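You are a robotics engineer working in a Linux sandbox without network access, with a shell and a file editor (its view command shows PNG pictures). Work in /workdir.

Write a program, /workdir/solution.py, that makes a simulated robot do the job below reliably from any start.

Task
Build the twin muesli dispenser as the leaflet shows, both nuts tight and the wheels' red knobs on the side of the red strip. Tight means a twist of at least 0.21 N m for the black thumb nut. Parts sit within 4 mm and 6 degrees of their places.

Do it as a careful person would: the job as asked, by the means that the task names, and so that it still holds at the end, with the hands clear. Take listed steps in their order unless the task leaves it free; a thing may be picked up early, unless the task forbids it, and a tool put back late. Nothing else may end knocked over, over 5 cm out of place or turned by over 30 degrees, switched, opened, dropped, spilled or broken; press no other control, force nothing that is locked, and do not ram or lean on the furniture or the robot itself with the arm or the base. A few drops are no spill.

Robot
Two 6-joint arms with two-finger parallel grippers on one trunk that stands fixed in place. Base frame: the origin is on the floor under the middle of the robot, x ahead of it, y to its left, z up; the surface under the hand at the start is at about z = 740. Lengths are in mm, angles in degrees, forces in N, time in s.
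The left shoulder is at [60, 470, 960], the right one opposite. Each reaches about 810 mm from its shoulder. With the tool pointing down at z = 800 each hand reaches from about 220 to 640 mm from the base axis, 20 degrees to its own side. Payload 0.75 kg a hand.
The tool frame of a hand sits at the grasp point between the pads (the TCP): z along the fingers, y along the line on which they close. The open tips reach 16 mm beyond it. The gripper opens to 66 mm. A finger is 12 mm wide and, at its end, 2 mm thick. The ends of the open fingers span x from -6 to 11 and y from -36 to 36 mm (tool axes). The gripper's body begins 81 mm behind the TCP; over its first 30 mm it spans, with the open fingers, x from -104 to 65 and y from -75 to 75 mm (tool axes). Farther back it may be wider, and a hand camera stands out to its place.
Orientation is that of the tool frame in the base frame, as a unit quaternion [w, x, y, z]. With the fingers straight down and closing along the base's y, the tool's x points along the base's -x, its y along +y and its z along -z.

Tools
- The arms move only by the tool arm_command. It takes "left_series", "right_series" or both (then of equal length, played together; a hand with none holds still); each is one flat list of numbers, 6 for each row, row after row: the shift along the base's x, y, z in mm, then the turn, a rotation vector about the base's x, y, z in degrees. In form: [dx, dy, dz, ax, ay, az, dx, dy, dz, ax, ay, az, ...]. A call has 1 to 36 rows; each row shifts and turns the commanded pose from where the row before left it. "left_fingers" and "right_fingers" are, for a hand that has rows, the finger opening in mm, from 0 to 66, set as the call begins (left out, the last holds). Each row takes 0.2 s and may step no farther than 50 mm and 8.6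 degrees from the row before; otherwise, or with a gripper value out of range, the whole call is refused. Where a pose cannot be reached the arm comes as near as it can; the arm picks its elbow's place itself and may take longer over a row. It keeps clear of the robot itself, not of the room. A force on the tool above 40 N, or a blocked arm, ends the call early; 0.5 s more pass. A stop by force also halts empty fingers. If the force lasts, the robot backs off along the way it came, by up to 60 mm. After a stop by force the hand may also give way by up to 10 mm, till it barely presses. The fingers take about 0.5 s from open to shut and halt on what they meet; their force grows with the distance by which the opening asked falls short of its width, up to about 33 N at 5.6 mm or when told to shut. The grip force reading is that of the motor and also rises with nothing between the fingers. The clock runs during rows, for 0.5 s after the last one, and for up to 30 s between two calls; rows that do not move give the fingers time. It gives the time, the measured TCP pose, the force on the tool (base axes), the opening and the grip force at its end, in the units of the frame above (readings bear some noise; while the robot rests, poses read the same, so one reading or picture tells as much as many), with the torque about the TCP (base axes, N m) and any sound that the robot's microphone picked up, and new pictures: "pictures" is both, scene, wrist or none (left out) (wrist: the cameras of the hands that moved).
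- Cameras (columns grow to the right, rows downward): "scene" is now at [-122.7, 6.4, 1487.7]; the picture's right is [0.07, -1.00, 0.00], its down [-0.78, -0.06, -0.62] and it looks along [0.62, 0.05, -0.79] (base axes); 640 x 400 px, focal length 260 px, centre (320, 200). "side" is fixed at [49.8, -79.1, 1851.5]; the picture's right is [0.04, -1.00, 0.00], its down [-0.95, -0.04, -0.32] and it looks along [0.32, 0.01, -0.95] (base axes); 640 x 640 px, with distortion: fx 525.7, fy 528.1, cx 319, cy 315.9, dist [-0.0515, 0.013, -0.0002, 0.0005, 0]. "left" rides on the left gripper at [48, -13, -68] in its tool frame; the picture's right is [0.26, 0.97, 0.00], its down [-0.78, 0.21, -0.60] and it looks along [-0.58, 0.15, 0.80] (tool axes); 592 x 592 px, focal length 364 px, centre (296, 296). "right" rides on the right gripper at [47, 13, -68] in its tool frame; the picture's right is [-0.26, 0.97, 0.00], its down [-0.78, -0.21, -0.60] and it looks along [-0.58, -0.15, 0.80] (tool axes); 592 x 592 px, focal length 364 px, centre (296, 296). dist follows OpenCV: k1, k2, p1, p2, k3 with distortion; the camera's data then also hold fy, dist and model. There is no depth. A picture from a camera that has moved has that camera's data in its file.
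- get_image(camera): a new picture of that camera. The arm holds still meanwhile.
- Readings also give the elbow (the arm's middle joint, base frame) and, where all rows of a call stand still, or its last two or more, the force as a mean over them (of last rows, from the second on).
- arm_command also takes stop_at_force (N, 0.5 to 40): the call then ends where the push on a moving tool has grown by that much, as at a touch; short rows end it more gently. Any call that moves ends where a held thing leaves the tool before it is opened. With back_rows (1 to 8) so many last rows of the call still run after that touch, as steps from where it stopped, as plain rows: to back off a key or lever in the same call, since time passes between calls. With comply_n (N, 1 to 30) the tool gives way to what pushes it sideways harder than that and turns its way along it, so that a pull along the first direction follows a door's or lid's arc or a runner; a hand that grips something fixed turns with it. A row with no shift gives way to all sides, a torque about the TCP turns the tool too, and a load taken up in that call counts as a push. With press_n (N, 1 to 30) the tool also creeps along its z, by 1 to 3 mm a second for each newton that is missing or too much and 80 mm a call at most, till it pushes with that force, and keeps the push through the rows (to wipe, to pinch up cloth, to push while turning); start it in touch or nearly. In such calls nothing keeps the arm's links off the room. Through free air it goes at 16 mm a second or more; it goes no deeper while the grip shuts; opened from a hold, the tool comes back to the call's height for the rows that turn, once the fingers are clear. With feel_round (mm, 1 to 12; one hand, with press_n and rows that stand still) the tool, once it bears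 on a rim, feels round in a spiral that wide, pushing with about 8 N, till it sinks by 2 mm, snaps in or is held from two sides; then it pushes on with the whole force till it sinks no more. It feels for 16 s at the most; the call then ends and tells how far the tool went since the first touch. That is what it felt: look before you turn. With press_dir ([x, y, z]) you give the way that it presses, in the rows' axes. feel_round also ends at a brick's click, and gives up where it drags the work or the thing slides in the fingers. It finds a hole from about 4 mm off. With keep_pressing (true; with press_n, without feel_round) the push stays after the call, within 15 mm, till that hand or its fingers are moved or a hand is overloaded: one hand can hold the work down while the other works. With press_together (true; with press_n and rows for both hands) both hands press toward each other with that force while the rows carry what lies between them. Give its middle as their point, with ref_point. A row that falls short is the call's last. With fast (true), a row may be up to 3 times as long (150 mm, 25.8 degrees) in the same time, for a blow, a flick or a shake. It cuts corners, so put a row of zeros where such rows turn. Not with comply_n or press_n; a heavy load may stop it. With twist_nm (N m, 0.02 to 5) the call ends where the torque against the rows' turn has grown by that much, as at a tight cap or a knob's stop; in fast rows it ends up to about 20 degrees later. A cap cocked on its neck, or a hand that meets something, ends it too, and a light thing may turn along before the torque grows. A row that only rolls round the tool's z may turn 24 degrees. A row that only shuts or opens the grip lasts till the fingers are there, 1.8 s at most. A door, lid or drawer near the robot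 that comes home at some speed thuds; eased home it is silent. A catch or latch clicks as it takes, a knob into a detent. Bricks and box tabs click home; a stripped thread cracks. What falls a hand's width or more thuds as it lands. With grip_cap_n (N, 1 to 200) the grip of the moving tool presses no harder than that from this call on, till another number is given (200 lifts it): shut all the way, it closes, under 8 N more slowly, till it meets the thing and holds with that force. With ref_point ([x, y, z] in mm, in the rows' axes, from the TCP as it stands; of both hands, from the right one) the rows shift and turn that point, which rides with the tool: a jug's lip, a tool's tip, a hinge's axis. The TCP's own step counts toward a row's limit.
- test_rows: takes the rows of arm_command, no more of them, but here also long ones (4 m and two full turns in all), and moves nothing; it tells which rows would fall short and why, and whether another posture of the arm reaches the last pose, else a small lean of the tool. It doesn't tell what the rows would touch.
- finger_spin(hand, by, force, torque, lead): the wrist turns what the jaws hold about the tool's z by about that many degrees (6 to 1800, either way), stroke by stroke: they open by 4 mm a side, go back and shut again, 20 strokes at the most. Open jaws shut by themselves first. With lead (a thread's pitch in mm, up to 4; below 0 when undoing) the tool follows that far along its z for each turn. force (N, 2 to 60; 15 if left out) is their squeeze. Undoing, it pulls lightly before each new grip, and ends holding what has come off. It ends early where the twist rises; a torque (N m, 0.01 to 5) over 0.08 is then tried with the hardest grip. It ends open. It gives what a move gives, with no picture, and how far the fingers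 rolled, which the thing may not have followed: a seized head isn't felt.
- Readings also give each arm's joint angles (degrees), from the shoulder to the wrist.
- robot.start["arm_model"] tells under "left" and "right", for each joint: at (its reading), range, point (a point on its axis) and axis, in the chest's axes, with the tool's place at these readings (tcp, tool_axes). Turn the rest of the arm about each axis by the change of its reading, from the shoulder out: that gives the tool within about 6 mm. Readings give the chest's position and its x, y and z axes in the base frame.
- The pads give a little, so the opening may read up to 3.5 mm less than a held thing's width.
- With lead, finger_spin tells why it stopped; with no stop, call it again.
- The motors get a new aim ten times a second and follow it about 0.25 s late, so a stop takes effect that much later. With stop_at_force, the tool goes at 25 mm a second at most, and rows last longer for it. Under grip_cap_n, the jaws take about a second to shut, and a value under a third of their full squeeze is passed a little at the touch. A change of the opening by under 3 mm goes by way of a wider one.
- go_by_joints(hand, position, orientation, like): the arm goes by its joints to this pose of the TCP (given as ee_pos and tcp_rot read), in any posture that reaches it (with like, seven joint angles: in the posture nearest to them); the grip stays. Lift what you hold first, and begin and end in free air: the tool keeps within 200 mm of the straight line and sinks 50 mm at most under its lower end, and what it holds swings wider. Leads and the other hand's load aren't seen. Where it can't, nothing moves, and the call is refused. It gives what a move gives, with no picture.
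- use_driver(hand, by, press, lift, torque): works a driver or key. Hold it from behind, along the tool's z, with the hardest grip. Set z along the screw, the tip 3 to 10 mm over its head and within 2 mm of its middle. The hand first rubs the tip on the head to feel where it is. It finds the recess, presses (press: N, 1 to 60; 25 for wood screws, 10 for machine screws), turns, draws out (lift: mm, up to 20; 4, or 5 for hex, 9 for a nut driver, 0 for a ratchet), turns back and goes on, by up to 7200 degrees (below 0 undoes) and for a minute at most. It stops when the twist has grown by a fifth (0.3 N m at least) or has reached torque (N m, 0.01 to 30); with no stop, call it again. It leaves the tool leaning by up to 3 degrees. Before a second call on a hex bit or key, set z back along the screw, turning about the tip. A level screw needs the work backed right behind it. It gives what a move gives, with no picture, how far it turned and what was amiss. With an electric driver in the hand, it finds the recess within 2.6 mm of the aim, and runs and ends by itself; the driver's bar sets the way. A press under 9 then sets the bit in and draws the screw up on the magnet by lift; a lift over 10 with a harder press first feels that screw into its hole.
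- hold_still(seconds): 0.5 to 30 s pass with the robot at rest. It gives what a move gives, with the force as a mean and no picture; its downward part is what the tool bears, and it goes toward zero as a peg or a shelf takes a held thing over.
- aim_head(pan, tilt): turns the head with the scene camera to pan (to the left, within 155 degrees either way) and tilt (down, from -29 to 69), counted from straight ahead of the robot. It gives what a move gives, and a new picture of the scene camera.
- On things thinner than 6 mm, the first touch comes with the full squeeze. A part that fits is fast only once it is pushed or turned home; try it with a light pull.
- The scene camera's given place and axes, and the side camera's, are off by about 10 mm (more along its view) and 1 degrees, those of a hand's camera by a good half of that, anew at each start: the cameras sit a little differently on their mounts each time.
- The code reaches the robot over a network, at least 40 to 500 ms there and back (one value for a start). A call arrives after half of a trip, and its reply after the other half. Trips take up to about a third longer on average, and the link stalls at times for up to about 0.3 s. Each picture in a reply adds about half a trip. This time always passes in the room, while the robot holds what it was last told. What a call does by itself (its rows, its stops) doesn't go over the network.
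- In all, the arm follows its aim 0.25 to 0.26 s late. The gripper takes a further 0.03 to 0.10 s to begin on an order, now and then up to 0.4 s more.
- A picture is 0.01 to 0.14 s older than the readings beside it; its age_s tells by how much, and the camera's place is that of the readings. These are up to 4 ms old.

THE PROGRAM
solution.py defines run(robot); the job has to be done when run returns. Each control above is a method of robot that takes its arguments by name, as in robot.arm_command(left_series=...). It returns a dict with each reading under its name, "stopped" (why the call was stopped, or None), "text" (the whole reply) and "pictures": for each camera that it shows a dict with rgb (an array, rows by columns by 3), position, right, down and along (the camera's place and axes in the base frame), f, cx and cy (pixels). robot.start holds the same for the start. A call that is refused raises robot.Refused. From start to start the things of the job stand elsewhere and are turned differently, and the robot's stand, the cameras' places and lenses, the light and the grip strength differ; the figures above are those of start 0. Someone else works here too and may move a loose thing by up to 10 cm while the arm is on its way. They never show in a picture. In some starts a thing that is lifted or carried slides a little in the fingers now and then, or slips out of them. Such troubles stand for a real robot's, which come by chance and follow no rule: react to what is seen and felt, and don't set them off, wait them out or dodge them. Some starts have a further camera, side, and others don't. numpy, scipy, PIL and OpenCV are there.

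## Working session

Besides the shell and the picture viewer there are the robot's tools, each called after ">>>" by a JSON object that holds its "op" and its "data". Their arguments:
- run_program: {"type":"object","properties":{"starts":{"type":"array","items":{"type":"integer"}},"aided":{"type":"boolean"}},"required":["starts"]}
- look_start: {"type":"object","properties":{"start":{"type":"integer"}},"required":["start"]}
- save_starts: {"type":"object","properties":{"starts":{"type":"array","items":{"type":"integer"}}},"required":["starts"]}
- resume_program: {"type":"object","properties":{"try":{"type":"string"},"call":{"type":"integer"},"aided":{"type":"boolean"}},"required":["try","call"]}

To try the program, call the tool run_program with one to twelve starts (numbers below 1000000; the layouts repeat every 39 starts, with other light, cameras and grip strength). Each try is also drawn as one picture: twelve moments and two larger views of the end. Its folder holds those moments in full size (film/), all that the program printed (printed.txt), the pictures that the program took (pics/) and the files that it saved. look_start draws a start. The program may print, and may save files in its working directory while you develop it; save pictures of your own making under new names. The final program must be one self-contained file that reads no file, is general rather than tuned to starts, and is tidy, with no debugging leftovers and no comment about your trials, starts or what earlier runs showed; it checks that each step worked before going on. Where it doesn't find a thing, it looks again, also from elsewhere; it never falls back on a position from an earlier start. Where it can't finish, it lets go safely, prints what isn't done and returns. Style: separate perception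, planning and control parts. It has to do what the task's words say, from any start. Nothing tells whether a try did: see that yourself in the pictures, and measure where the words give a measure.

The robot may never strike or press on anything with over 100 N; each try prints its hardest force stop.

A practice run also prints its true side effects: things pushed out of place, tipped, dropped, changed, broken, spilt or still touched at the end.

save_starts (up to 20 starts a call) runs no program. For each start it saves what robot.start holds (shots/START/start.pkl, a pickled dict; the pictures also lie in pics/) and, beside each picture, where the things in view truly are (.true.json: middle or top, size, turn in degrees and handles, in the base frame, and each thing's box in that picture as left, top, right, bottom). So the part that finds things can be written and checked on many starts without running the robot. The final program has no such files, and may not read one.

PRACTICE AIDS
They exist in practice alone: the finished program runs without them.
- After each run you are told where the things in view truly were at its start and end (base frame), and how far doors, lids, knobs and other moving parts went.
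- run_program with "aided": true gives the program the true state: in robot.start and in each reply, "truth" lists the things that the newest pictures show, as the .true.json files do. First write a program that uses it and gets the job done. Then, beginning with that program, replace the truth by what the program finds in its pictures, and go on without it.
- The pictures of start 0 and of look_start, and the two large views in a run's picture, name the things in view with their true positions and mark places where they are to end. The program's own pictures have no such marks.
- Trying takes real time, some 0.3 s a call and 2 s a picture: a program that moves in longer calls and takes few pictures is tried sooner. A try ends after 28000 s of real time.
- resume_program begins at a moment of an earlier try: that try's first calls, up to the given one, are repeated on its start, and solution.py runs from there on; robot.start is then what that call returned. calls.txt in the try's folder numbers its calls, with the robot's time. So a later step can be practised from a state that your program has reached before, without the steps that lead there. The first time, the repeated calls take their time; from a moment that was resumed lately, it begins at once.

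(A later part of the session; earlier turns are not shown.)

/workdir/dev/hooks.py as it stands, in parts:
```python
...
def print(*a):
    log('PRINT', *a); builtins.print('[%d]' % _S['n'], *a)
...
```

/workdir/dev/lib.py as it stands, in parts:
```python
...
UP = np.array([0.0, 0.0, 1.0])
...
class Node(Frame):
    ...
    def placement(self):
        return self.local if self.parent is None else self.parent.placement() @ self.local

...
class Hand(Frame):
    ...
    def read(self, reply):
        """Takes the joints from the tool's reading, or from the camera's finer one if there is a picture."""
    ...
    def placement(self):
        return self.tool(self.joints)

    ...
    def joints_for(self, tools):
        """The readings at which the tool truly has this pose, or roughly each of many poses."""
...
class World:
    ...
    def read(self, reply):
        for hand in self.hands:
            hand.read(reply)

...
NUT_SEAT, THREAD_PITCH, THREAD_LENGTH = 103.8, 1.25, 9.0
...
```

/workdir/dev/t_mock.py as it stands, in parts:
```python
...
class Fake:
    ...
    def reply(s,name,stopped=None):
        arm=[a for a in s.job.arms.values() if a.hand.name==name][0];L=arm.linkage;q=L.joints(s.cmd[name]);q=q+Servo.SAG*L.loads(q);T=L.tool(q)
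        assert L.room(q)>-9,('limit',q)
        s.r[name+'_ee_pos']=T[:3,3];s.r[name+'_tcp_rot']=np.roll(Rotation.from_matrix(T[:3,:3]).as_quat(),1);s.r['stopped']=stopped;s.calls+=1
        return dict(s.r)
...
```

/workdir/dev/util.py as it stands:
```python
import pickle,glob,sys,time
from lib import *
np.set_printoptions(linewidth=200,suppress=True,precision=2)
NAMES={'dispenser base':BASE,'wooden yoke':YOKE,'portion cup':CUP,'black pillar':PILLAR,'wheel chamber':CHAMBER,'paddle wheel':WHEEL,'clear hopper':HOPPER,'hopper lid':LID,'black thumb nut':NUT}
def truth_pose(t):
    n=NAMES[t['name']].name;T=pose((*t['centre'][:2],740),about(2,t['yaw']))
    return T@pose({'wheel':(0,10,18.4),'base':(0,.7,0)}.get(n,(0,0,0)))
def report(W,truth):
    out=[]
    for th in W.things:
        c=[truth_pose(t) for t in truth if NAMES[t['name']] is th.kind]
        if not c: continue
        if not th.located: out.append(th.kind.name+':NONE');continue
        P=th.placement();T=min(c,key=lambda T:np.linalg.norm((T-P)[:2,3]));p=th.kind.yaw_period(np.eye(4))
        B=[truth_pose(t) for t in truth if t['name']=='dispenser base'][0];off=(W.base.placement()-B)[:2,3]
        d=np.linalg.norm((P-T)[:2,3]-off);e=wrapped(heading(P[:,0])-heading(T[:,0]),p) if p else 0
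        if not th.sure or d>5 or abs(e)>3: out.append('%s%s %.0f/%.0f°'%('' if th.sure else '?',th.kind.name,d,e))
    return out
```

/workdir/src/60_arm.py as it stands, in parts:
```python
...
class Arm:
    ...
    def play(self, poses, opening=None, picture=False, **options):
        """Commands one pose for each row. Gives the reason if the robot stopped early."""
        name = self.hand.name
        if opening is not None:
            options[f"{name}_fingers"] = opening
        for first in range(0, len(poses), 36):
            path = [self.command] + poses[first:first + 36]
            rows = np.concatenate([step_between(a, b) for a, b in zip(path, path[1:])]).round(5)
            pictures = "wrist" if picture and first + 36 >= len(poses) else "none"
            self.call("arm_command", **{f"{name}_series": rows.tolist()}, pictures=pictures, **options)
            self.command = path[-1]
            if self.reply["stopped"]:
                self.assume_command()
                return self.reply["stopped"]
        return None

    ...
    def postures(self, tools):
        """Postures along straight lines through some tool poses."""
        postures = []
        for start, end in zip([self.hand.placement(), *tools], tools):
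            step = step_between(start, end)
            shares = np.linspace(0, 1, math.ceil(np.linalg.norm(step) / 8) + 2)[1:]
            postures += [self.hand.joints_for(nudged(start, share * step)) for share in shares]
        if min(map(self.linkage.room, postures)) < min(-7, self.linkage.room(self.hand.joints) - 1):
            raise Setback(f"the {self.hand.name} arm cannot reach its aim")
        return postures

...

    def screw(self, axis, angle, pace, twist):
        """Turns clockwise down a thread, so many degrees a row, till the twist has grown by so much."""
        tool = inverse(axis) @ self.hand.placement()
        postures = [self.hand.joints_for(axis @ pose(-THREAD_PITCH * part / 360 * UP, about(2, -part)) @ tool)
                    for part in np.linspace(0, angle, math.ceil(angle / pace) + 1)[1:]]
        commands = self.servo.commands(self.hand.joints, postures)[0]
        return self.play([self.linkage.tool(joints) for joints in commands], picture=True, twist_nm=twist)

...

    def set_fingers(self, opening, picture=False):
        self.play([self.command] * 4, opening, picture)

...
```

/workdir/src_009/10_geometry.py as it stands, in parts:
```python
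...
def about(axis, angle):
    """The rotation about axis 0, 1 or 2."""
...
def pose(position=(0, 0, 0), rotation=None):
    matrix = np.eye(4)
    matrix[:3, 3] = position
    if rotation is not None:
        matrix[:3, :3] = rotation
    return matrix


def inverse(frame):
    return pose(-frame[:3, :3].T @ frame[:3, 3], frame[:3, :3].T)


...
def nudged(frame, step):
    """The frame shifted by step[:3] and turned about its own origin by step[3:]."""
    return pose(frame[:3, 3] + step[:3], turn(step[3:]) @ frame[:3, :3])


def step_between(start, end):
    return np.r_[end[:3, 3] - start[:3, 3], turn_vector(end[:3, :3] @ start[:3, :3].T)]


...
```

```bash
cd /workdir && cat src/32_survey.py src/30_edges.py
```

```text
# ---------------------------------------------------------------------------
# Perception: finding things on the mat by their colours
# ---------------------------------------------------------------------------

# For each material: the logarithms of its lightness, blueness and redness beside the mat's, then their spreads.
TINTS = np.array([
    [-0.05, 0.0, 0.0, 0.25, 0.045, 0.04],
    [0.03, -0.31, 0.0, 0.32, 0.065, 0.04],
    [-1.2, -0.17, 0.0, 0.38, 0.18, 0.06],
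    [-0.5, -1.25, 0.45, 0.40, 0.35, 0.18],
    [-0.15, -0.88, -0.04, 0.35, 0.16, 0.06],
    [-0.08, -0.31, 0.0, 0.30, 0.06, 0.04],
    [-0.15, -0.16, 0.0, 0.22, 0.055, 0.04],
])


@dataclass
class Find:
    kind: Kind
    placement: np.ndarray
    gain: float = 0.0
    quality: float = 0.0


class Survey:
    """Explains a picture's colours as things that rest on the mat. Poses are in the robot's frame."""

    def __init__(self, view, camera):
        self.view, self.camera = view, camera
        self.step = max(1, round(2.2 * view.focal / (camera[2, 3] - TABLE)))
        size = view.size // self.step
        width, height = size * self.step
        rgb, hidden = (cv2.resize(image[:height, :width], size, interpolation=cv2.INTER_AREA)
                       for image in (view.rgb, view.hidden.astype(np.float32)))
        cells = np.moveaxis(np.indices(size[::-1])[::-1], 0, -1)
        self.rays = view.rays(self.pixel(cells.reshape(-1, 2))).reshape(*size[::-1], 3) @ camera[:3, :3].T
        self.fits = self.material_fits(rgb, (hidden == 0) & (self.rays[..., 2] < -0.2))
        self.explained = self.fits[MAT].copy()
        self.depth = np.full(size[::-1], np.inf)

    def pixel(self, cells):
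        return (cells + 0.5) * self.step - 0.5

    def cell(self, points):
        return (self.view.project(carry(inverse(self.camera), points)) + 0.5) / self.step - 0.5

    def point_at(self, cell, height):
        ray = self.camera[:3, :3] @ self.view.rays(self.pixel(np.array([cell])))[0]
        return self.camera[:3, 3] + ray * (height - self.camera[2, 3]) / min(ray[2], -0.05)

    def material_fits(self, rgb, shown):
        """For each material, how well it fits each pixel; all zero off the mat."""
        r, g, b = np.moveaxis(np.log(rgb + 8), -1, 0)
        tints = np.stack([np.log(rgb.mean(-1) + 8), b - r, r - g + 0.5 * (b - r)], -1)
        lit = shown & (tints[..., 0] > 3.7)
        self.mat = np.zeros(shown.shape, np.uint8)
        if lit.sum() < 100:
            return np.zeros((len(TINTS), *shown.shape), np.float32)
        blue = (lit & (tints[..., 1] > np.percentile(tints[lit, 1], 96) - 0.1)).astype(np.uint8)
        blue = cv2.morphologyEx(blue, cv2.MORPH_OPEN, disc(2))
        if blue.any():
            tints -= np.median(tints[blue > 0], 0)
            cv2.fillConvexPoly(self.mat, cv2.convexHull(cv2.findNonZero(blue)), 1)
        self.mat = cv2.erode(self.mat, disc(1)) * shown
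        distances = (((tints - TINTS[:, None, None, :3]) / TINTS[:, None, None, 3:]) ** 2).sum(-1)
        return (np.log(np.exp(-distances / 2) + 0.02) * self.mat).astype(np.float32)

    def render(self, shape, placement):
        """The part of the picture that a thing covers, with the depths and materials there; or None."""
        corners = self.cell(carry(placement, shape.hull))
        low = np.maximum(np.floor(corners.min(0)), 0).astype(int)
        high = np.minimum(np.ceil(corners.max(0)) + 1, self.depth.shape[::-1]).astype(int)
        if np.any(high <= low):
            return None
        window = slice(low[1], high[1]), slice(low[0], high[0])
        rays = self.rays[window]
        depth, material = shape.cast(carry(inverse(placement), self.camera[:3, 3]),
                                     rays.reshape(-1, 3) @ placement[:3, :3], tinted=True)
        return window, depth.reshape(rays.shape[:2]), material.reshape(rays.shape[:2])

    def changes(self, shape, placement):
        """The pixels at which a thing would show, its depth there and how well it would fit them."""
        drawn = self.render(shape, placement)
        if drawn is None:
            return (np.zeros(0, int),) * 2, np.zeros(0), np.zeros(0), 0
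        window, depth, material = drawn
        shows = (depth < self.depth[window]) & ((material != CLEAR) | np.isinf(self.depth[window]))
        rows, columns = np.nonzero(shows & (self.mat[window] > 0))
        where = rows + window[0].start, columns + window[1].start
        material = material[rows, columns]
        depth = np.where(material == CLEAR, 1e6, depth[rows, columns])
        return where, depth, self.fits[(material, *where)], np.isfinite(drawn[1]).sum()

    def explain(self, shape, placement):
        where, depth, fits, _ = self.changes(shape, placement)
        self.depth[where], self.explained[where] = depth, np.maximum(fits, -0.5)

    def weigh(self, find):
        where, _, fits, area = self.changes(find.kind.shape, find.placement)
        find.gain = float((fits - self.explained[where]).sum())
        find.quality = find.gain / max(len(fits), 0.4 * area, 8)
        return find

    def slide(self, kind, placement, reach):
        """Shifts a thing over the table, within the reach in cells, to where it explains the most."""
        drawn = self.render(kind.shape, placement)
        if drawn is None:
            return Find(kind, placement, -np.inf)
        (rows, columns), depth, material = drawn
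        height, width = self.depth.shape
        around = np.ix_(np.clip(np.arange(rows.start - reach, rows.stop + reach), 0, height - 1),
                        np.clip(np.arange(columns.start - reach, columns.stop + reach), 0, width - 1))
        middle = carry(placement, kind.shape.middle)
        free = self.depth[around] > np.linalg.norm(middle - self.camera[:3, 3])
        gains = np.zeros((2 * reach + 1,) * 2, np.float32)
        for m in np.unique(material[np.isfinite(depth)]):
            evidence = (self.fits[m][around] - self.explained[around]) * free
            gains += cv2.matchTemplate(evidence, (material == m).astype(np.float32), cv2.TM_CCORR)
        _, gain, _, peak = cv2.minMaxLoc(gains)
        moved = self.point_at(self.cell(middle) + peak - reach, middle[2])
        return Find(kind, shifted(placement, moved - middle), gain)

    def seeds(self, kind, count):
        """Cells amid unexplained patches of the kind's material."""
        evidence = np.maximum(self.fits[kind.material] - self.explained, 0)
        width = 0.25 * np.median(np.ptp(kind.shape.hull, axis=0)) / 3.0
        smooth = cv2.GaussianBlur(evidence, (0, 0), max(width, 1.5))
        rows, columns = np.nonzero((smooth == cv2.dilate(smooth, disc(int(width) + 3))) & (smooth > 0.6))
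        order = np.argsort(-smooth[rows, columns])[:count]
        return np.c_[columns, rows][order]

    def turned(self, find, yaws, reach):
        """The best of a find's poses after some turns about its middle, each with a slide by a share of its size."""
        middle = pose(carry(find.placement, find.kind.shape.middle))
        distance = np.linalg.norm((middle - self.camera)[:3, 3])
        cells = int(reach * find.kind.shape.radius * self.view.focal / self.step / distance) + 2
        poses = [middle @ spun(2, yaw) @ inverse(middle) @ find.placement for yaw in yaws]
        return max((self.slide(find.kind, placement, cells) for placement in poses), key=lambda found: found.gain)

    def fit(self, kind, rest, cell):
        """The best pose of a resting thing that covers this cell."""
        middle = carry(rest, kind.shape.middle)
        find = Find(kind, pose(self.point_at(cell, TABLE + middle[2]) - middle) @ rest)
        period, step = kind.yaw_period(rest), min(30.0, 1800 / kind.shape.radius)
        find = self.turned(find, [0] if kind is LEAFLET else np.arange(0, period or 1, step), 0.7)
        return self.weigh(self.turned(find, [0], 0.2))

    def polish(self, find):
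        period, step = find.kind.yaw_period(find.placement), min(30.0, 1800 / find.kind.shape.radius)
        for change in (step, step, step / 2, step / 4, step / 8) if period else (0,):
            find = self.turned(find, {-change, 0, change}, 0.2)
        return self.weigh(find)

    def search(self, wanted, fallen, accept):
        """Offers things of the wanted kinds, which are listed once for each; the large ones first."""
        wanted = list(wanted)
        for group in [LEAFLET], [BASE], [YOKE], KINDS[3:], KINDS[3:]:
            offers = [self.fit(kind, rest, cell) for kind in group if kind in wanted
                      for cell in self.seeds(kind, 3 if kind.count == 1 else 10)
                      for rest in kind.rests[:None if kind in fallen else 1]]
            while offers := [o for o in map(self.weigh, offers) if o.kind in wanted and o.quality > 0.8]:
                offers.sort(key=lambda offer: offer.gain * offer.quality)
                best = self.polish(offers.pop())
                if accept(best):
                    wanted.remove(best.kind)
                    self.explain(best.kind.shape, best.placement)


# ---------------------------------------------------------------------------
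# Perception: fitting the models' edges to a picture
# ---------------------------------------------------------------------------

# For each material: its lightness, blueness and redness, then how much each of them varies.
LOOKS = np.array([
    [0.0, 0.45, -0.25, 0.30, 0.08, 0.06],
    [0.25, 0.0, 0.0, 0.45, 0.10, 0.04],
    [-0.9, 0.05, 0.0, 0.25, 0.12, 0.06],
    [-0.4, -1.1, 1.1, 0.30, 0.20, 0.20],
    [-0.1, -0.75, 0.35, 0.35, 0.15, 0.08],
    [0.1, 0.05, 0.0, 0.70, 0.25, 0.12],
    [0.0, 0.25, -0.12, 0.40, 0.25, 0.15],
    [0.0, 0.15, -0.08, 0.50, 0.40, 0.30],
])
CHANNEL_GAINS = np.array([1.0, 1.5, 1.0])


def colour_steps(steps, level):
    """Changes of lightness, blueness and redness from RGB changes about a mean colour."""
    relative = steps / (level + 12.0)
    r, g, b = relative[..., 0], relative[..., 1], relative[..., 2]
    return np.stack([steps.sum(-1) / (level.sum(-1) + 36.0), b - r, r - g], -1)


def stated_pose(picture):
    axes = np.array([picture["right"], picture["down"], picture["along"]], float).T
    return pose(picture["position"], Rotation.from_matrix(axes).as_matrix())


class View:
    """A picture and its lens. Poses given to its methods are in the camera's frame."""

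    def __init__(self, picture):
        self.rgb = cv2.GaussianBlur(picture["rgb"].astype(np.float32), (0, 0), 0.6)
        self.focal = float(picture["f"])
        self.centre = np.array([picture["cx"], picture["cy"]]) - 0.5
        self.size = np.array(self.rgb.shape[1::-1])
        self.hidden = np.zeros(self.rgb.shape[:2], np.uint8)
        self._responses = {}

    def project(self, points):
        return self.centre + self.focal * points[..., :2] / np.maximum(points[..., 2:], 1.0)

    def rays(self, pixels):
        return unit(np.c_[(pixels - self.centre) / self.focal, np.ones(len(pixels))])

    def shows(self, pixels, border=3):
        inside = np.all((pixels >= border) & (pixels <= self.size - 1 - border), -1)
        columns, rows = np.moveaxis(np.clip(np.rint(pixels), 0, self.size - 1).astype(int), -1, 0)
        return inside & (self.hidden[rows, columns] == 0)

    def colours(self, pixels):
        grid = pixels.astype(np.float32)
        return cv2.remap(self.rgb, grid[..., 0], grid[..., 1], cv2.INTER_LINEAR, borderMode=cv2.BORDER_REPLICATE)

    def hide(self, shape, placement, grow):
        """Leaves out of the picture what a shape covers, and so many pixels around it."""
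        mask = np.zeros_like(self.hidden)
        for solid in shape.solids:
            corners = carry(placement, solid)
            if corners[:, 2].mean() > 10:
                outline = cv2.convexHull(np.clip(self.project(corners) * 8, -1e5, 1e5).astype(np.int32))
                cv2.fillConvexPoly(mask, outline, 1, shift=3)
        self.hidden |= cv2.dilate(mask, disc(grow))

    def responses(self, slack):
        """For eight directions, how well an edge across that direction shows within the slack of each pixel."""
        if slack not in self._responses:
            level = cv2.blur(self.rgb, (7, 7))
            gx, gy = (colour_steps(cv2.Sobel(self.rgb, cv2.CV_32F, dx, 1 - dx) / 8, level) * CHANNEL_GAINS
                      for dx in (1, 0))
            xx, xy, yy = ((a * b).sum(-1).astype(np.float32) for a, b in ((gx, gx), (gx, gy), (gy, gy)))
            energy = xx + yy + 1e-9
            strength = energy / (energy + 0.035 ** 2) * (self.hidden == 0)
            maps = []
            for angle in np.arange(8) * np.pi / 8:
                c, s = math.cos(angle), math.sin(angle)
                along = (c * c * xx + 2 * c * s * xy + s * s * yy) / energy
                sharp = (strength * along ** 6).astype(np.float32)
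                soft = cv2.GaussianBlur(cv2.dilate(sharp, disc(slack)), (0, 0), 0.5 + 0.7 * slack)
                maps.append(soft - 0.6 * cv2.blur(soft, (31, 31)))
            self._responses[slack] = np.array(maps)
        return self._responses[slack]


def disc(radius):
    return cv2.getStructuringElement(cv2.MORPH_ELLIPSE, (2 * radius + 1, 2 * radius + 1))


def cast_rays(rays, bodies, margin=0.0):
    """Distance and material of what each of the camera's rays meets first among (shape, pose) pairs."""
    depth, material = np.full(len(rays), np.inf), np.full(len(rays), UNKNOWN)
    for shape, placement in bodies:
        found, kind = shape.cast(inverse(placement)[:3, 3], rays @ placement[:3, :3], margin)
        nearer = found < depth
        depth[nearer], material[nearer] = found[nearer], kind[nearer]
    return depth, material


def image_normals(view, points, tangents):
    along = unit(view.project(points + 0.1 * tangents) - view.project(points))
    return np.c_[-along[:, 1], along[:, 0]]


class Outline:
    """The edges of one thing that should show in a view, and the picture's edges near them."""

    def __init__(self, view, shape, placement, others=(), behind=UNKNOWN, gap=3.0):
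        self.view = view
        points, tangents = shape.edges(inverse(placement)[:3, 3])
        seen, directions = carry(placement, points), tangents @ placement[:3, :3].T
        pixels = view.project(seen)
        length = np.linalg.norm(view.project(seen + shape.spacing * directions) - pixels, axis=1)
        share = np.minimum(length / gap, 1.0)
        keep = np.diff(np.r_[0, np.floor(np.cumsum(share) + 1e-6)]) > 0
        keep = np.nonzero(keep & (seen[:, 2] > 15) & view.shows(pixels))[0]
        distance = np.linalg.norm(seen[keep], axis=1)
        rays = seen[keep] / distance[:, None]
        free = cast_rays(rays, [(shape, placement)], -0.25)[0] > distance - 1.0
        free &= cast_rays(rays, others, 0.5)[0] > distance - 4.0
        keep = keep[free]
        self.points, self.tangents = points[keep], tangents[keep]
        normals = image_normals(view, seen[keep], directions[keep])
        sides = np.vstack([pixels[keep] - 2 * normals, pixels[keep] + 2 * normals])
        materials = cast_rays(view.rays(sides), [(shape, placement), *others])[1].reshape(2, -1)
        before, after = LOOKS[np.where(materials == UNKNOWN, behind, materials)]
        self.expected = np.clip((after[:, :3] - before[:, :3]) / np.hypot(after[:, 3:], before[:, 3:]), -2, 2) / 2
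        self.weights = np.where((materials[0] == materials[1]) & (materials[0] != UNKNOWN), 0.6, 1.0)

    def __len__(self):
        return len(self.points)

    def match(self, placements, slack):
        """How well the edges lie on the picture's at each of many poses."""
        seen = np.einsum("kij,nj->kni", placements[:, :3, :3], self.points) + placements[:, None, :3, 3]
        middle = placements[len(placements) // 2]
        normals = image_normals(self.view, carry(middle, self.points), self.tangents @ middle[:3, :3].T)
        bins = np.rint(np.arctan2(normals[:, 1], normals[:, 0]) * 8 / np.pi).astype(int) % 8
        pixels = np.clip(np.rint(self.view.project(seen)), 0, self.view.size - 1).astype(int)
        return self.view.responses(slack)[bins, pixels[..., 1], pixels[..., 0]] @ self.weights / self.weights.sum()

    def search(self, placement, reach):
        """Collects the best few picture edges across each model edge, within the reach in pixels."""
        seen = carry(placement, self.points)
        self.origins = self.view.project(seen)
        self.normals = image_normals(self.view, seen, self.tangents @ placement[:3, :3].T)
        offsets = np.arange(-reach - 2, reach + 3.0)
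        line = self.origins[:, None] + offsets[:, None] * self.normals[:, None]
        sideways = (self.normals[:, ::-1] * (1, -1))[:, None]
        profile = sum(self.view.colours(line + k * sideways) for k in (-1.2, 0, 1.2)) / 3
        raw = (profile[:, 2:] - profile[:, :-2]) / 2
        steps = colour_steps(raw, cv2.blur(profile, (7, 1))[:, 1:-1]) * CHANNEL_GAINS
        size = np.linalg.norm(steps, axis=-1)
        against = (np.maximum(-steps * self.expected[:, None], 0) * np.abs(steps)).sum(-1) / (size ** 2 + 1e-9)
        slope = np.sqrt((raw ** 2).sum(-1) + 2 * (raw[..., 2] - raw[..., 0]) ** 2)
        left, top, right = slope[:, :-2], slope[:, 1:-1], slope[:, 2:]
        quality = (size ** 2 / (size ** 2 + 0.03 ** 2) * (1 - against) ** 3)[:, 1:-1]
        quality *= (top > left) & (top >= right) & self.view.shows(line[:, 2:-2], 1)
        places = offsets[2:-2] + np.clip(0.5 * (left - right) / np.minimum(left - 2 * top + right, -1e-6), -0.5, 0.5)
        best = np.argsort(-quality, axis=1)[:, :5]
        self.offsets, self.quality = np.take_along_axis(places, best, 1), np.take_along_axis(quality, best, 1)

    def misfit(self, placement, spread):
        """Each edge's distance to its likeliest picture edge, a weight, and the distance's slope by the pose."""
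        seen = carry(placement, self.points)
        moved = ((self.view.project(seen) - self.origins) * self.normals).sum(1)
        gaps = self.offsets - moved[:, None]
        likely = self.quality * np.exp(-0.5 * (gaps / spread) ** 2)
        rows, pick = np.arange(len(gaps)), likely.argmax(1)
        z = seen[:, 2:]
        slope = np.c_[self.normals, -(self.normals * seen[:, :2] / z).sum(1)] * self.view.focal / z
        jacobian = np.c_[slope, np.radians(np.cross(seen - placement[:3, 3], slope))]
        return gaps[rows, pick], likely[rows, pick] * self.weights, jacobian

    def support(self, placement):
        """The share of the edges that lie on an edge of the picture."""
        return self.misfit(placement, 1.2)[1].sum() / self.weights.sum()


@dataclass
class Sighting:
    """A thing's pose in a camera's frame, with the information and the remaining pull of the picture's edges."""
    placement: np.ndarray
    information: np.ndarray
    pull: np.ndarray
    support: float = 1.0
    edges: int = 0
    surprise: float = 0.0


def settle(outline, placement, expected, prior, spreads):
    """Moves a pose onto the picture's edges, trusting ever closer ones only."""
    for spread in spreads:
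        outline.search(placement, int(2.5 * spread) + 1)
        for _ in range(3):
            gaps, weights, jacobian = outline.misfit(placement, spread)
            weighted = jacobian.T * weights / max(spread, 1.2) ** 2
            pull = weighted @ gaps - prior @ step_between(expected, placement)
            placement = nudged(placement, np.linalg.solve(weighted @ jacobian + prior, pull))
    return placement


def likely_poses(outline, expected, covariance, count):
    """Tries a grid of poses over the doubt; gives the best few distinct ones, and the grid's step in pixels."""
    outline.search(expected, 1)
    jacobian = outline.misfit(expected, 1.0)[2]
    root = np.linalg.cholesky(covariance)
    motions, directions = np.linalg.eigh(root.T @ jacobian.T @ jacobian @ root / len(outline))
    motions = np.sqrt(np.maximum(motions, 1e-9))
    if motions.max() < 0.8:
        return [expected], 1
    for slack in 1, 2, 3, 5, 8, 12:
        halves = np.floor(3.2 * motions / (1.1 * slack) + 0.35).astype(int)
        if np.prod(2 * halves + 1.0) <= 40000:
            break
    cells = np.indices(2 * halves + 1).reshape(6, -1).T - halves
    scaled = cells * 1.1 * slack / motions
    near = (scaled ** 2).sum(1) < 3.6 ** 2
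    cells, scaled = cells[near], scaled[near]
    steps = scaled @ (root @ directions).T
    poses = np.tile(expected, (len(steps), 1, 1))
    poses[:, :3, :3] = turn(steps[:, 3:]) @ expected[:3, :3]
    poses[:, :3, 3] += steps[:, :3]
    scores = outline.match(poses, slack) - 0.003 * (scaled ** 2).sum(1)
    best = []
    while len(best) < count and scores.max() > -np.inf:
        best.append(scores.argmax())
        scores[np.abs(cells - cells[best[-1]]).max(1) <= 1] = -np.inf
    return poses[best], slack


def sight(view, shape, expected, covariance, others=(), behind=UNKNOWN, tries=4):
    """Looks for a thing within the doubt about its expected pose. None if too little of it is in view."""
    outline = Outline(view, shape, expected, others, behind, gap=5.0)
    if len(outline) < 10:
        return None
    covariance = covariance + 1e-6 * np.eye(6)
    prior = np.linalg.inv(covariance)
    starts, slack = likely_poses(outline, expected, covariance, tries)

    def surprise(placement):
        step = step_between(expected, placement)
        return step @ prior @ step

    def merit(start):
        local = outline if slack < 3 else Outline(view, shape, start, others, behind, gap=5.0)
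        if len(local) < 10:
            return -1.0, start
        placement = settle(local, start, expected, prior, [s for s in (8, 5, 3, 2, 1.3) if s <= slack + 1.5])
        return local.support(placement) - 0.006 * surprise(placement), placement

    placement = max(map(merit, starts), key=lambda found: found[0])[1]
    outline = Outline(view, shape, placement, others, behind)
    if len(outline) < 12:
        return None
    placement = settle(outline, placement, expected, prior, (1.5, 1.0))
    gaps, weights, jacobian = outline.misfit(placement, 1.0)
    weighted = jacobian.T * weights / 1.2 ** 2
    towards = carry(placement, outline.points).mean(0)
    floor = block_diag(np.outer(towards, towards) * 0.004 ** 2 + 0.15 ** 2 * np.eye(3), 0.15 ** 2 * np.eye(3))
    floor = lever(placement[:3, 3] - towards) @ floor @ lever(placement[:3, 3] - towards).T
    damping = np.linalg.inv(np.eye(6) + weighted @ jacobian @ floor)
    return Sighting(placement, damping @ weighted @ jacobian, damping @ weighted @ gaps,
                    outline.support(placement), len(outline), surprise(placement))
```

```bash
cd /workdir && sed -n '/^def chamber_shape/,/^def leaflet_shape/p' src/25_parts.py; cat src/20_shape.py; cat dev/t_mock.py
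```

```text
def chamber_shape():
    shape = Shape()
    outer, inner, spigot, hole = 27.9, 24.6, 17.4, 14.7
    slot = [(8.0, 74), (4.8, 68.5), (4.8, 35.9)]
    for side in pair(1):
        wall = inner * side, outer * side
        shape.block(wall, pair(outer), (12.3, 74), WHITE)
        shape.block(pair(outer), wall, (12.3, 35.9), WHITE)
        for half, zs in (outer, (12.3, 14.9)), (spigot, (0, 12.3)):
            shape.block((hole * side, half * side), pair(half), zs, WHITE)
            shape.block(pair(half), (hole * side, half * side), zs, WHITE)
        for cheek in pair(1):
            shape.solid([(cheek * x, y, z) for y in wall for x, z in slot + [(outer, 35.9), (outer, 74)]], WHITE)
        for half in inner, outer:
            shape.path([(half * side, -half, 74), (half * side, half, 74)])
            rim = [(half, 74)] + slot
            shape.path([(x, half * side, z) for x, z in [(-x, z) for x, z in rim] + rim[::-1]])
    shape.uprights(pair(outer), pair(outer), (12.3, 74))
    for half, z in (outer, 12.3), (hole, 14.9), (spigot, 0):
        shape.rectangle(pair(half), pair(half), z)
    return shape.finish()


def wheel_shape():
    """The axle runs along y through the origin, which lies amid the paddles; the knob is on the -y side."""
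    shape = Shape()
    axle = spun(0, -90)
    shape.drum((14.5, 14.5), (-53.7, -35.9), RED, frame=axle)
    shape.drum((3.9, 3.9), (-35.9, 33.7), STEEL, frame=axle)
    shape.drum((7.0, 7.0), pair(22.4), WHITE, frame=axle, outline=False)
    for radius, z in (14.5, -53.7), (14.5, -35.9), (3.9, 33.7):
        shape.circle(radius, z, axle)
    for angle in range(0, 360, 60):
        paddle = axle @ spun(2, angle)
        shape.block((0, 21), pair(1), pair(22.4), WHITE, paddle)
        shape.path([(7, 0, -22.4), (21, 0, -22.4), (21, 0, 22.4), (7, 0, 22.4)], frame=paddle)
    return shape.finish()


def hopper_shape():
    shape = Shape(3.0)
    for side, (half, zs) in itertools.product(pair(1), ((23.3, (0, 8.1)), (28.0, (8.1, 11.6)))):
        shape.block((21 * side, half * side), pair(half), zs, BLACK)
        shape.block(pair(half), (21 * side, half * side), zs, BLACK)
    for half, z in (21.0, 0), (23.3, 0), (28.0, 8.1), (28.0, 11.6):
        shape.rectangle(pair(half), pair(half), z)
    shape.drum((27.1, 41.0), (11.6, 30.2), CLEAR, bore=(24.5, 38))
    shape.drum((41.0, 41.0), (30.2, 108), CLEAR, bore=(38, 38))
    for radius, z in (24.5, 11.6), (41.1, 101), (41.1, 108), (38.0, 108):
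        shape.circle(radius, z)
    return shape.finish()


def lid_shape():
    shape = Shape(3.0)
    shape.drum((34.5, 34.5), (0, 8.1), BLACK, outline=False)
    shape.drum((41.6, 41.6), (8.1, 12.4), RED, outline=False)
    shape.drum((10.4, 10.4), (12.4, 32), RED)
    for radius, z in (34.5, 0), (41.6, 8.1), (41.6, 12.4), (10.4, 12.4), (10.4, 32):
        shape.circle(radius, z)
    return shape.finish()


def leaflet_shape():
# ---------------------------------------------------------------------------
# Models of the things: convex solids, and the edges that a camera can see
# ---------------------------------------------------------------------------

MAT, WHITE, BLACK, RED, WOOD, STEEL, CLEAR, UNKNOWN = range(8)


def wireframe(corners, faces, spacing=6.0):
    """Points along the edges of a convex solid."""
    corners = corners[ConvexHull(corners).vertices]
    touching = (np.abs(corners @ faces[:, :3].T + faces[:, 3]) < 0.05).astype(int)
    points = [corners]
    for i, j in zip(*np.nonzero(np.triu(touching @ touching.T >= 2, 1))):
        count = math.ceil(np.linalg.norm(corners[j] - corners[i]) / spacing)
        points.append(np.linspace(corners[i], corners[j], count + 1)[1:-1])
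    points = np.vstack(points)
    return points[np.unique(np.rint(points / 2.5), axis=0, return_index=True)[1]]


def pair(half):
    return -half, half


class Shape:
    """A rigid thing, made of convex solids."""

    def __init__(self, spacing=2.5):
        self.spacing = spacing
        self.solids, self.materials, self.cones = [], [], []
        self.points, self.tangents = np.zeros((0, 3)), np.zeros((0, 3))

    def solid(self, corners, material):
        self.solids.append(np.array(corners, float))
        self.materials.append(material)

    def block(self, xs, ys, zs, material, frame=np.eye(4)):
        self.solid(carry(frame, list(itertools.product(xs, ys, zs))), material)

    def drum(self, radii, heights, material, bore=None, frame=np.eye(4), outline=True):
        """A cylinder or cone along z, hollow if the radii of a bore are given."""
        count = 16
        angles = np.linspace(0, 2 * np.pi, count + 1)

        def rim(radius, z):
            return carry(frame, np.c_[radius * np.cos(angles), radius * np.sin(angles), np.full(count + 1, z)])

        outer = [rim(r, z) for r, z in zip(radii, heights)]
        if bore is None:
            self.solid(np.vstack(outer), material)
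        else:
            inner = [rim(r / math.cos(np.pi / count), z) for r, z in zip(bore, heights)]
            for k in range(count):
                self.solid(np.vstack([ring[k:k + 2] for ring in outer + inner]), material)
        if outline:
            self.cones.append((frame, radii, heights))

    def path(self, corners, closed=False, frame=np.eye(4)):
        corners = carry(frame, corners)
        if closed:
            corners = np.vstack([corners, corners[:1]])
        for a, b in zip(corners, corners[1:]):
            count = max(1, int(np.linalg.norm(b - a) / self.spacing))
            shares = (np.arange(count)[:, None] + 0.5) / count
            self._add(a + shares * (b - a), np.tile(unit(b - a), (count, 1)))

    def rectangle(self, xs, ys, z):
        self.path([(xs[0], ys[0], z), (xs[1], ys[0], z), (xs[1], ys[1], z), (xs[0], ys[1], z)], closed=True)

    def uprights(self, xs, ys, zs):
        for x, y in itertools.product(xs, ys):
            self.path([(x, y, zs[0]), (x, y, zs[1])])

    def circle(self, radius, z, frame=np.eye(4)):
        count = max(14, int(2 * np.pi * radius / self.spacing))
        a = np.arange(count) * 2 * np.pi / count
        self._add(carry(frame, np.c_[radius * np.cos(a), radius * np.sin(a), np.full(count, z)]),
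                  np.c_[-np.sin(a), np.cos(a), np.zeros(count)] @ frame[:3, :3].T)

    def _add(self, points, tangents):
        self.points = np.vstack([self.points, points])
        self.tangents = np.vstack([self.tangents, tangents])

    def finish(self):
        faces = [np.unique(ConvexHull(s).equations.round(4), axis=0) for s in self.solids]
        self.skin = np.vstack([wireframe(s, f) for s, f in zip(self.solids, faces)])
        self.planes = np.vstack(faces)
        self.first_plane = np.cumsum([0] + [len(f) for f in faces[:-1]])
        self.materials = np.array(self.materials)
        self.corners = np.vstack(self.solids)
        self.hull = self.corners[ConvexHull(self.corners).vertices]
        self.low, self.high = self.corners.min(0), self.corners.max(0)
        self.middle = (self.low + self.high) / 2
        self.radius = np.linalg.norm(self.corners - self.middle, axis=1).max()
        return self

    def edges(self, eye):
        """Points and tangents of the fixed edges, and of the round sides' outlines as seen from the eye."""
        points, tangents = [self.points], [self.tangents]
        for frame, (r0, r1), (z0, z1) in self.cones:
            x, y, z = carry(inverse(frame), eye)
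            share = (r0 + (r1 - r0) * (z - z0) / (z1 - z0)) / max(math.hypot(x, y), 1e-6)
            if abs(share) > 0.95:
                continue
            count = max(1, int((z1 - z0) / self.spacing))
            for angle in math.atan2(y, x) + math.acos(share) * np.array([-1, 1]):
                c, s = math.cos(angle), math.sin(angle)
                a, b = carry(frame, [(r0 * c, r0 * s, z0), (r1 * c, r1 * s, z1)])
                points.append(a + (np.arange(count)[:, None] + 0.5) / count * (b - a))
                tangents.append(np.tile(unit(b - a), (count, 1)))
        return np.vstack(points), np.vstack(tangents)

    def cast(self, eye, rays, margin=0.0, tinted=False):
        """Distance and material of the first opaque solid along each unit ray, the solids grown by the margin.

        If tinted, a clear solid counts where there is no opaque one.
        """
        depth, material = np.full(len(rays), np.inf), np.full(len(rays), UNKNOWN)
        towards = self.middle - eye
        near = np.nonzero(towards @ towards - (rays @ towards) ** 2 < (self.radius + abs(margin) + 1) ** 2)[0]
        if len(near) == 0:
            return depth, material
        gaps = (margin - self.planes[:, 3] - self.planes[:, :3] @ eye).astype(np.float32)[:, None]
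        slopes = (self.planes[:, :3] @ rays[near].T).astype(np.float32)
        slopes[np.abs(slopes) < 1e-7] = 1e-7
        crossing = gaps / slopes
        enter = np.maximum.reduceat(np.where(slopes < 0, crossing, 0), self.first_plane)
        leave = np.minimum.reduceat(np.where(slopes > 0, crossing, np.inf), self.first_plane)
        enter[enter >= leave] = np.inf
        clear = (self.materials == CLEAR)[:, None]
        if not tinted:
            enter[clear[:, 0]] = np.inf
        first = (enter + 1e4 * clear).argmin(0)
        depth[near] = enter[first, np.arange(len(near))]
        material[near] = np.where(np.isfinite(depth[near]), self.materials[first], UNKNOWN)
        return depth, material

    def clearance(self, points):
        """A lower bound of each point's distance from the solids; below zero inside them."""
        heights = self.planes[:, :3] @ points.T + self.planes[:, 3:]
        return np.maximum.reduceat(heights, self.first_plane).min(0)


# Logic test: ideal robot, belief = truth. usage: t_mock.py [drop=kind:rest] N...
import json,os
from util import *
import lib
LF={0:(647,-23,-3),1:(669,-55,7),10:(694,-26,8),11:(711,138,5),13:(686,-84,7),14:(746,-33,0),18:(752,49,-8),21:(611,62,7),24:(642,24,8),25:(676,161,3),27:(717,-6,-2),5:(695,-5,1)}
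def truth_of(k):
    truth={}
    for f in glob.glob(f'/workdir/shots/{k}/pics/*.true.json'):
        j=json.load(open(f));j=j['things'] if isinstance(j,dict) else j
        for t in j: truth[(t['name'],*t['centre'])]=t
    return list(truth.values())
class Fake:
    class Refused(Exception): pass
    def __init__(s,k,drop):
        s.k=k;s.start=pickle.load(open(f'/workdir/shots/{k}/start.pkl','rb'));s.r={a:b for a,b in s.start.items() if a!='pictures'};s.cmd={};s.rows=0;s.calls=0;s.drop=drop;s.fallen={};s.rng=np.random.default_rng(k)
    def reply(s,name,stopped=None):
        arm=[a for a in s.job.arms.values() if a.hand.name==name][0];L=arm.linkage;q=L.joints(s.cmd[name]);q=q+Servo.SAG*L.loads(q);T=L.tool(q)
        assert L.room(q)>-9,('limit',q)
        s.r[name+'_ee_pos']=T[:3,3];s.r[name+'_tcp_rot']=np.roll(Rotation.from_matrix(T[:3,:3]).as_quat(),1);s.r['stopped']=stopped;s.calls+=1
        return dict(s.r)
    def go_by_joints(s,hand,position,orientation,like):
        s.cmd[hand]=pose(position,Rotation.from_quat(np.roll(orientation,-1)).as_matrix());return s.reply(hand)
    def aim_head(s,pan,tilt): return dict(s.r,pictures={'scene':None})
    def arm_command(s,pictures,twist_nm=None,**kw):
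        name='left' if 'left_series' in kw else 'right';arm=[a for a in s.job.arms.values() if a.hand.name==name][0]
        rows=np.reshape(kw[name+'_series'],(-1,6));assert len(rows)<=36 and np.linalg.norm(rows[:,:3],axis=1).max()<=50 and np.linalg.norm(rows[:,3:],axis=1).max()<=8.6,rows
        if name not in s.cmd: s.cmd[name]=arm.command
        s.rows+=len(rows)+3
        for r in rows: s.cmd[name]=nudged(s.cmd[name],r)
        o=kw.get(name+'_fingers')
        if o is not None: s.r[name+'_opening']=o if o else arm.grip.width-0.5;s.r[name+'_ft_torque']=[0,0,0]
        if twist_nm:
            nut=min(s.job.world.all(NUT),key=lambda n:np.linalg.norm(n.centre()-s.cmd[name][:3,3]))
            if nut.local[2,3]<NUT_SEAT+0.01: s.r[name+'_ft_torque']=[0,0,0.5]
        load=s.job.world.load(arm.hand)
        if s.drop and load and load.kind.name==s.drop[0] and len(rows)>9:
            rest=load.kind.rests[int(s.drop[1])];s.drop=None;s.r[name+'_opening']=0.1
            spots=s.job.planner.free_spots(load);spots=spots[np.argsort(np.linalg.norm(spots-s.home[load][:3,3],axis=1))[:12]]
            g=list(s.job.planner.stops(load,spots,rest));s.fallen[load]=g[s.rng.integers(len(g))].local
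            return s.reply(name,'the held thing left the tool')
        return s.reply(name)
def main(k,drop):
    R=Fake(k,drop);job=R.job=Job(R);W=job.world;out=[];t0=time.time()
    def glimpse(self,picture):
        if not self.base.located:
            for t in truth_of(k):
                th=[x for x in W.all(NAMES[t['name']]) if not x.located][0];th.local=truth_pose(t);th.located=th.sure=True
            lf=W.all(LEAFLET)[0];x,y,a=LF.get(k,(max([640]+[t.local[0,3]+65 for t in W.things if t.located and abs(t.local[1,3])<230]),0,0));lf.local=pose((x,y,740),about(2,a));lf.located=lf.sure=True
            for th in W.things:
                if not th.located: th.local=pose((600,520*(1 if W.all(th.kind)[0].local[1,3]<0 else -1),740))@th.kind.rests[0];th.located=th.sure=True;out.append('made:'+th.kind.name)
            R.home={t:t.local for t in W.things}
        for th,T in R.fallen.items(): th.reset(T,np.zeros(6));th.located=th.sure=True;th.lost=False
        R.fallen={}
    World.glimpse=glimpse
    World.look=lambda self,hand,picture,focus=():{t for t in self.things if t.located}
    Node.loosen=lambda *a:None
    def confirm(self,thing,goal):
        w=min((goal.placement()@t for t in goal.turns),key=lambda w:np.abs(w-thing.placement())[:3,:3].sum());thing.reset(inverse(thing.parent.placement())@w if thing.parent else w,np.zeros(6),thing.parent)
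        if not goal.step: out.append('R'+thing.kind.name[:3])
    Job.confirm=confirm
    lib.print=lambda m:out.append('\n     '+m[:150]) if '\n     '+m[:150] not in out else None
    def tighten(arm,nut,stroke):
        out.append('s%.0f/%d'%(180-lean(stroke.grip.tool),stroke.angle));TG(arm,nut,stroke)
    lib.tighten=tighten
    job.run()
    print('%2d'%k,'calls',R.calls,'sim %.0f'%(R.rows*.2),'cpu %.0f'%(time.time()-t0),' '.join(out),flush=True)
TG=lib.tighten
if __name__=='__main__':
    drop=None
    for a in sys.argv[1:]:
        if a.startswith('drop='): drop=a[5:].split(':')
        else: main(int(a),drop)
```

```bash
cd /workdir && python - <<'E'
def sub(p,a,b,n=1):
    s=open(p).read(); assert s.count(a)>=1,(p,a); s=s.replace(a,b) if n==0 else s.replace(a,b,n); open(p,'w').write(s)
# --- arm
p='src/60_arm.py'
sub(p,'''        name = self.hand.name
        if opening is not None:
            options[f"{name}_fingers"] = opening
''','''        name, poses = self.hand.name, subdivided([self.command] + poses, 48.0, 8.4)
        if opening is not None:
            options[f"{name}_fingers"] = opening
''')
sub(p,'''        postures = []
        for start, end in zip([self.hand.placement(), *tools], tools):
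            step = step_between(start, end)
            shares = np.linspace(0, 1, math.ceil(np.linalg.norm(step) / 8) + 2)[1:]
            postures += [self.hand.joints_for(nudged(start, share * step)) for share in shares]
''','''        postures = [self.hand.joints_for(tool) for tool in subdivided([self.hand.placement()] + tools, 6.0, 6.0)]
''')
s=open(p).read()
a=s.index('    def screw(self'); b=s.index('    def set_fingers')
s=s[:a]+'''    def screw(self, axis, angle, **options):
        """Turns clockwise down a thread from where the hand is. Tells whether the twist stopped it."""
        tool = inverse(axis) @ self.hand.placement()
        postures = [self.hand.joints_for(axis @ pose(-THREAD_PITCH * part / 360 * UP, about(2, -part)) @ tool)
                    for part in np.linspace(0, angle, math.ceil(angle / 7) + 1)[1:]]
        commands = self.servo.commands(self.hand.joints, postures)[0]
        stopped = self.play([self.linkage.tool(joints) for joints in commands], **options)
        if stopped:
            self.command = self.linkage.tool(self.hand.joints)
        return bool(stopped)

    def twist(self):
        """The torque against a clockwise turn, as the wrist's last motor feels it."""
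        return -np.array(self.reply[f"{self.hand.name}_ft_torque"]) @ self.linkage.tool(self.hand.joints)[:3, 2]

'''+s[b:]
open(p,'w').write(s)
print(open('src/10_geometry.py').read())
E
```

```text
# ---------------------------------------------------------------------------
# Geometry: a pose is a 4 x 4 matrix, lengths are in mm and angles in degrees
# ---------------------------------------------------------------------------

def turn(vector):
    """The rotation matrix of a rotation vector."""
    return Rotation.from_rotvec(np.array(vector, float), degrees=True).as_matrix()


def turn_vector(matrix):
    return Rotation.from_matrix(matrix).as_rotvec(degrees=True)


def about(axis, angle):
    """The rotation about axis 0, 1 or 2."""
    c, s = math.cos(math.radians(angle)), math.sin(math.radians(angle))
    i, j = (axis + 1) % 3, (axis + 2) % 3
    matrix = np.eye(3)
    matrix[i, i], matrix[i, j], matrix[j, i], matrix[j, j] = c, -s, s, c
    return matrix


def pose(position=(0, 0, 0), rotation=None):
    matrix = np.eye(4)
    matrix[:3, 3] = position
    if rotation is not None:
        matrix[:3, :3] = rotation
    return matrix


def inverse(frame):
    return pose(-frame[:3, :3].T @ frame[:3, 3], frame[:3, :3].T)


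def carry(frame, points):
    """Points given in a frame, as seen from outside it."""
    return np.asarray(points, float) @ frame[:3, :3].T + frame[:3, 3]


def nudged(frame, step):
    """The frame shifted by step[:3] and turned about its own origin by step[3:]."""
    return pose(frame[:3, 3] + step[:3], turn(step[3:]) @ frame[:3, :3])


def step_between(start, end):
    return np.r_[end[:3, 3] - start[:3, 3], turn_vector(end[:3, :3] @ start[:3, :3].T)]


def lever(offset):
    """The matrix that takes a frame's small step to the step of a point at this offset from its origin."""
    matrix = np.eye(6)
    matrix[:3, 3:] = np.radians(np.cross(np.eye(3), offset)).T
    return matrix


def both(rotation):
    """The matrix that turns both halves of a step."""
    return np.kron(np.eye(2), rotation)


def shifted(frame, shift):
    return pose(frame[:3, 3] + shift, frame[:3, :3])


def raised(frame, height):
    return shifted(frame, height * UP)


def spun(axis, angle):
    return pose(rotation=about(axis, angle))


def unit(vectors):
    vectors = np.asarray(vectors, float)
    return vectors / np.maximum(np.linalg.norm(vectors, axis=-1, keepdims=True), 1e-9)


def pointing(start, end):
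    """A frame at the start whose z axis points to the end."""
    x, y, z = unit(end - start)
    return pose(start, about(2, heading((x, y))) @ about(1, heading((z, math.hypot(x, y)))))


def heading(vector):
    return math.degrees(math.atan2(vector[1], vector[0]))


def lean(frame):
    """The angle between the frame's z axis and the vertical."""
    return math.degrees(math.acos(np.clip(frame[2, 2], -1, 1)))


def wrapped(angle, period=360.0):
    return (angle + period / 2) % period - period / 2
```

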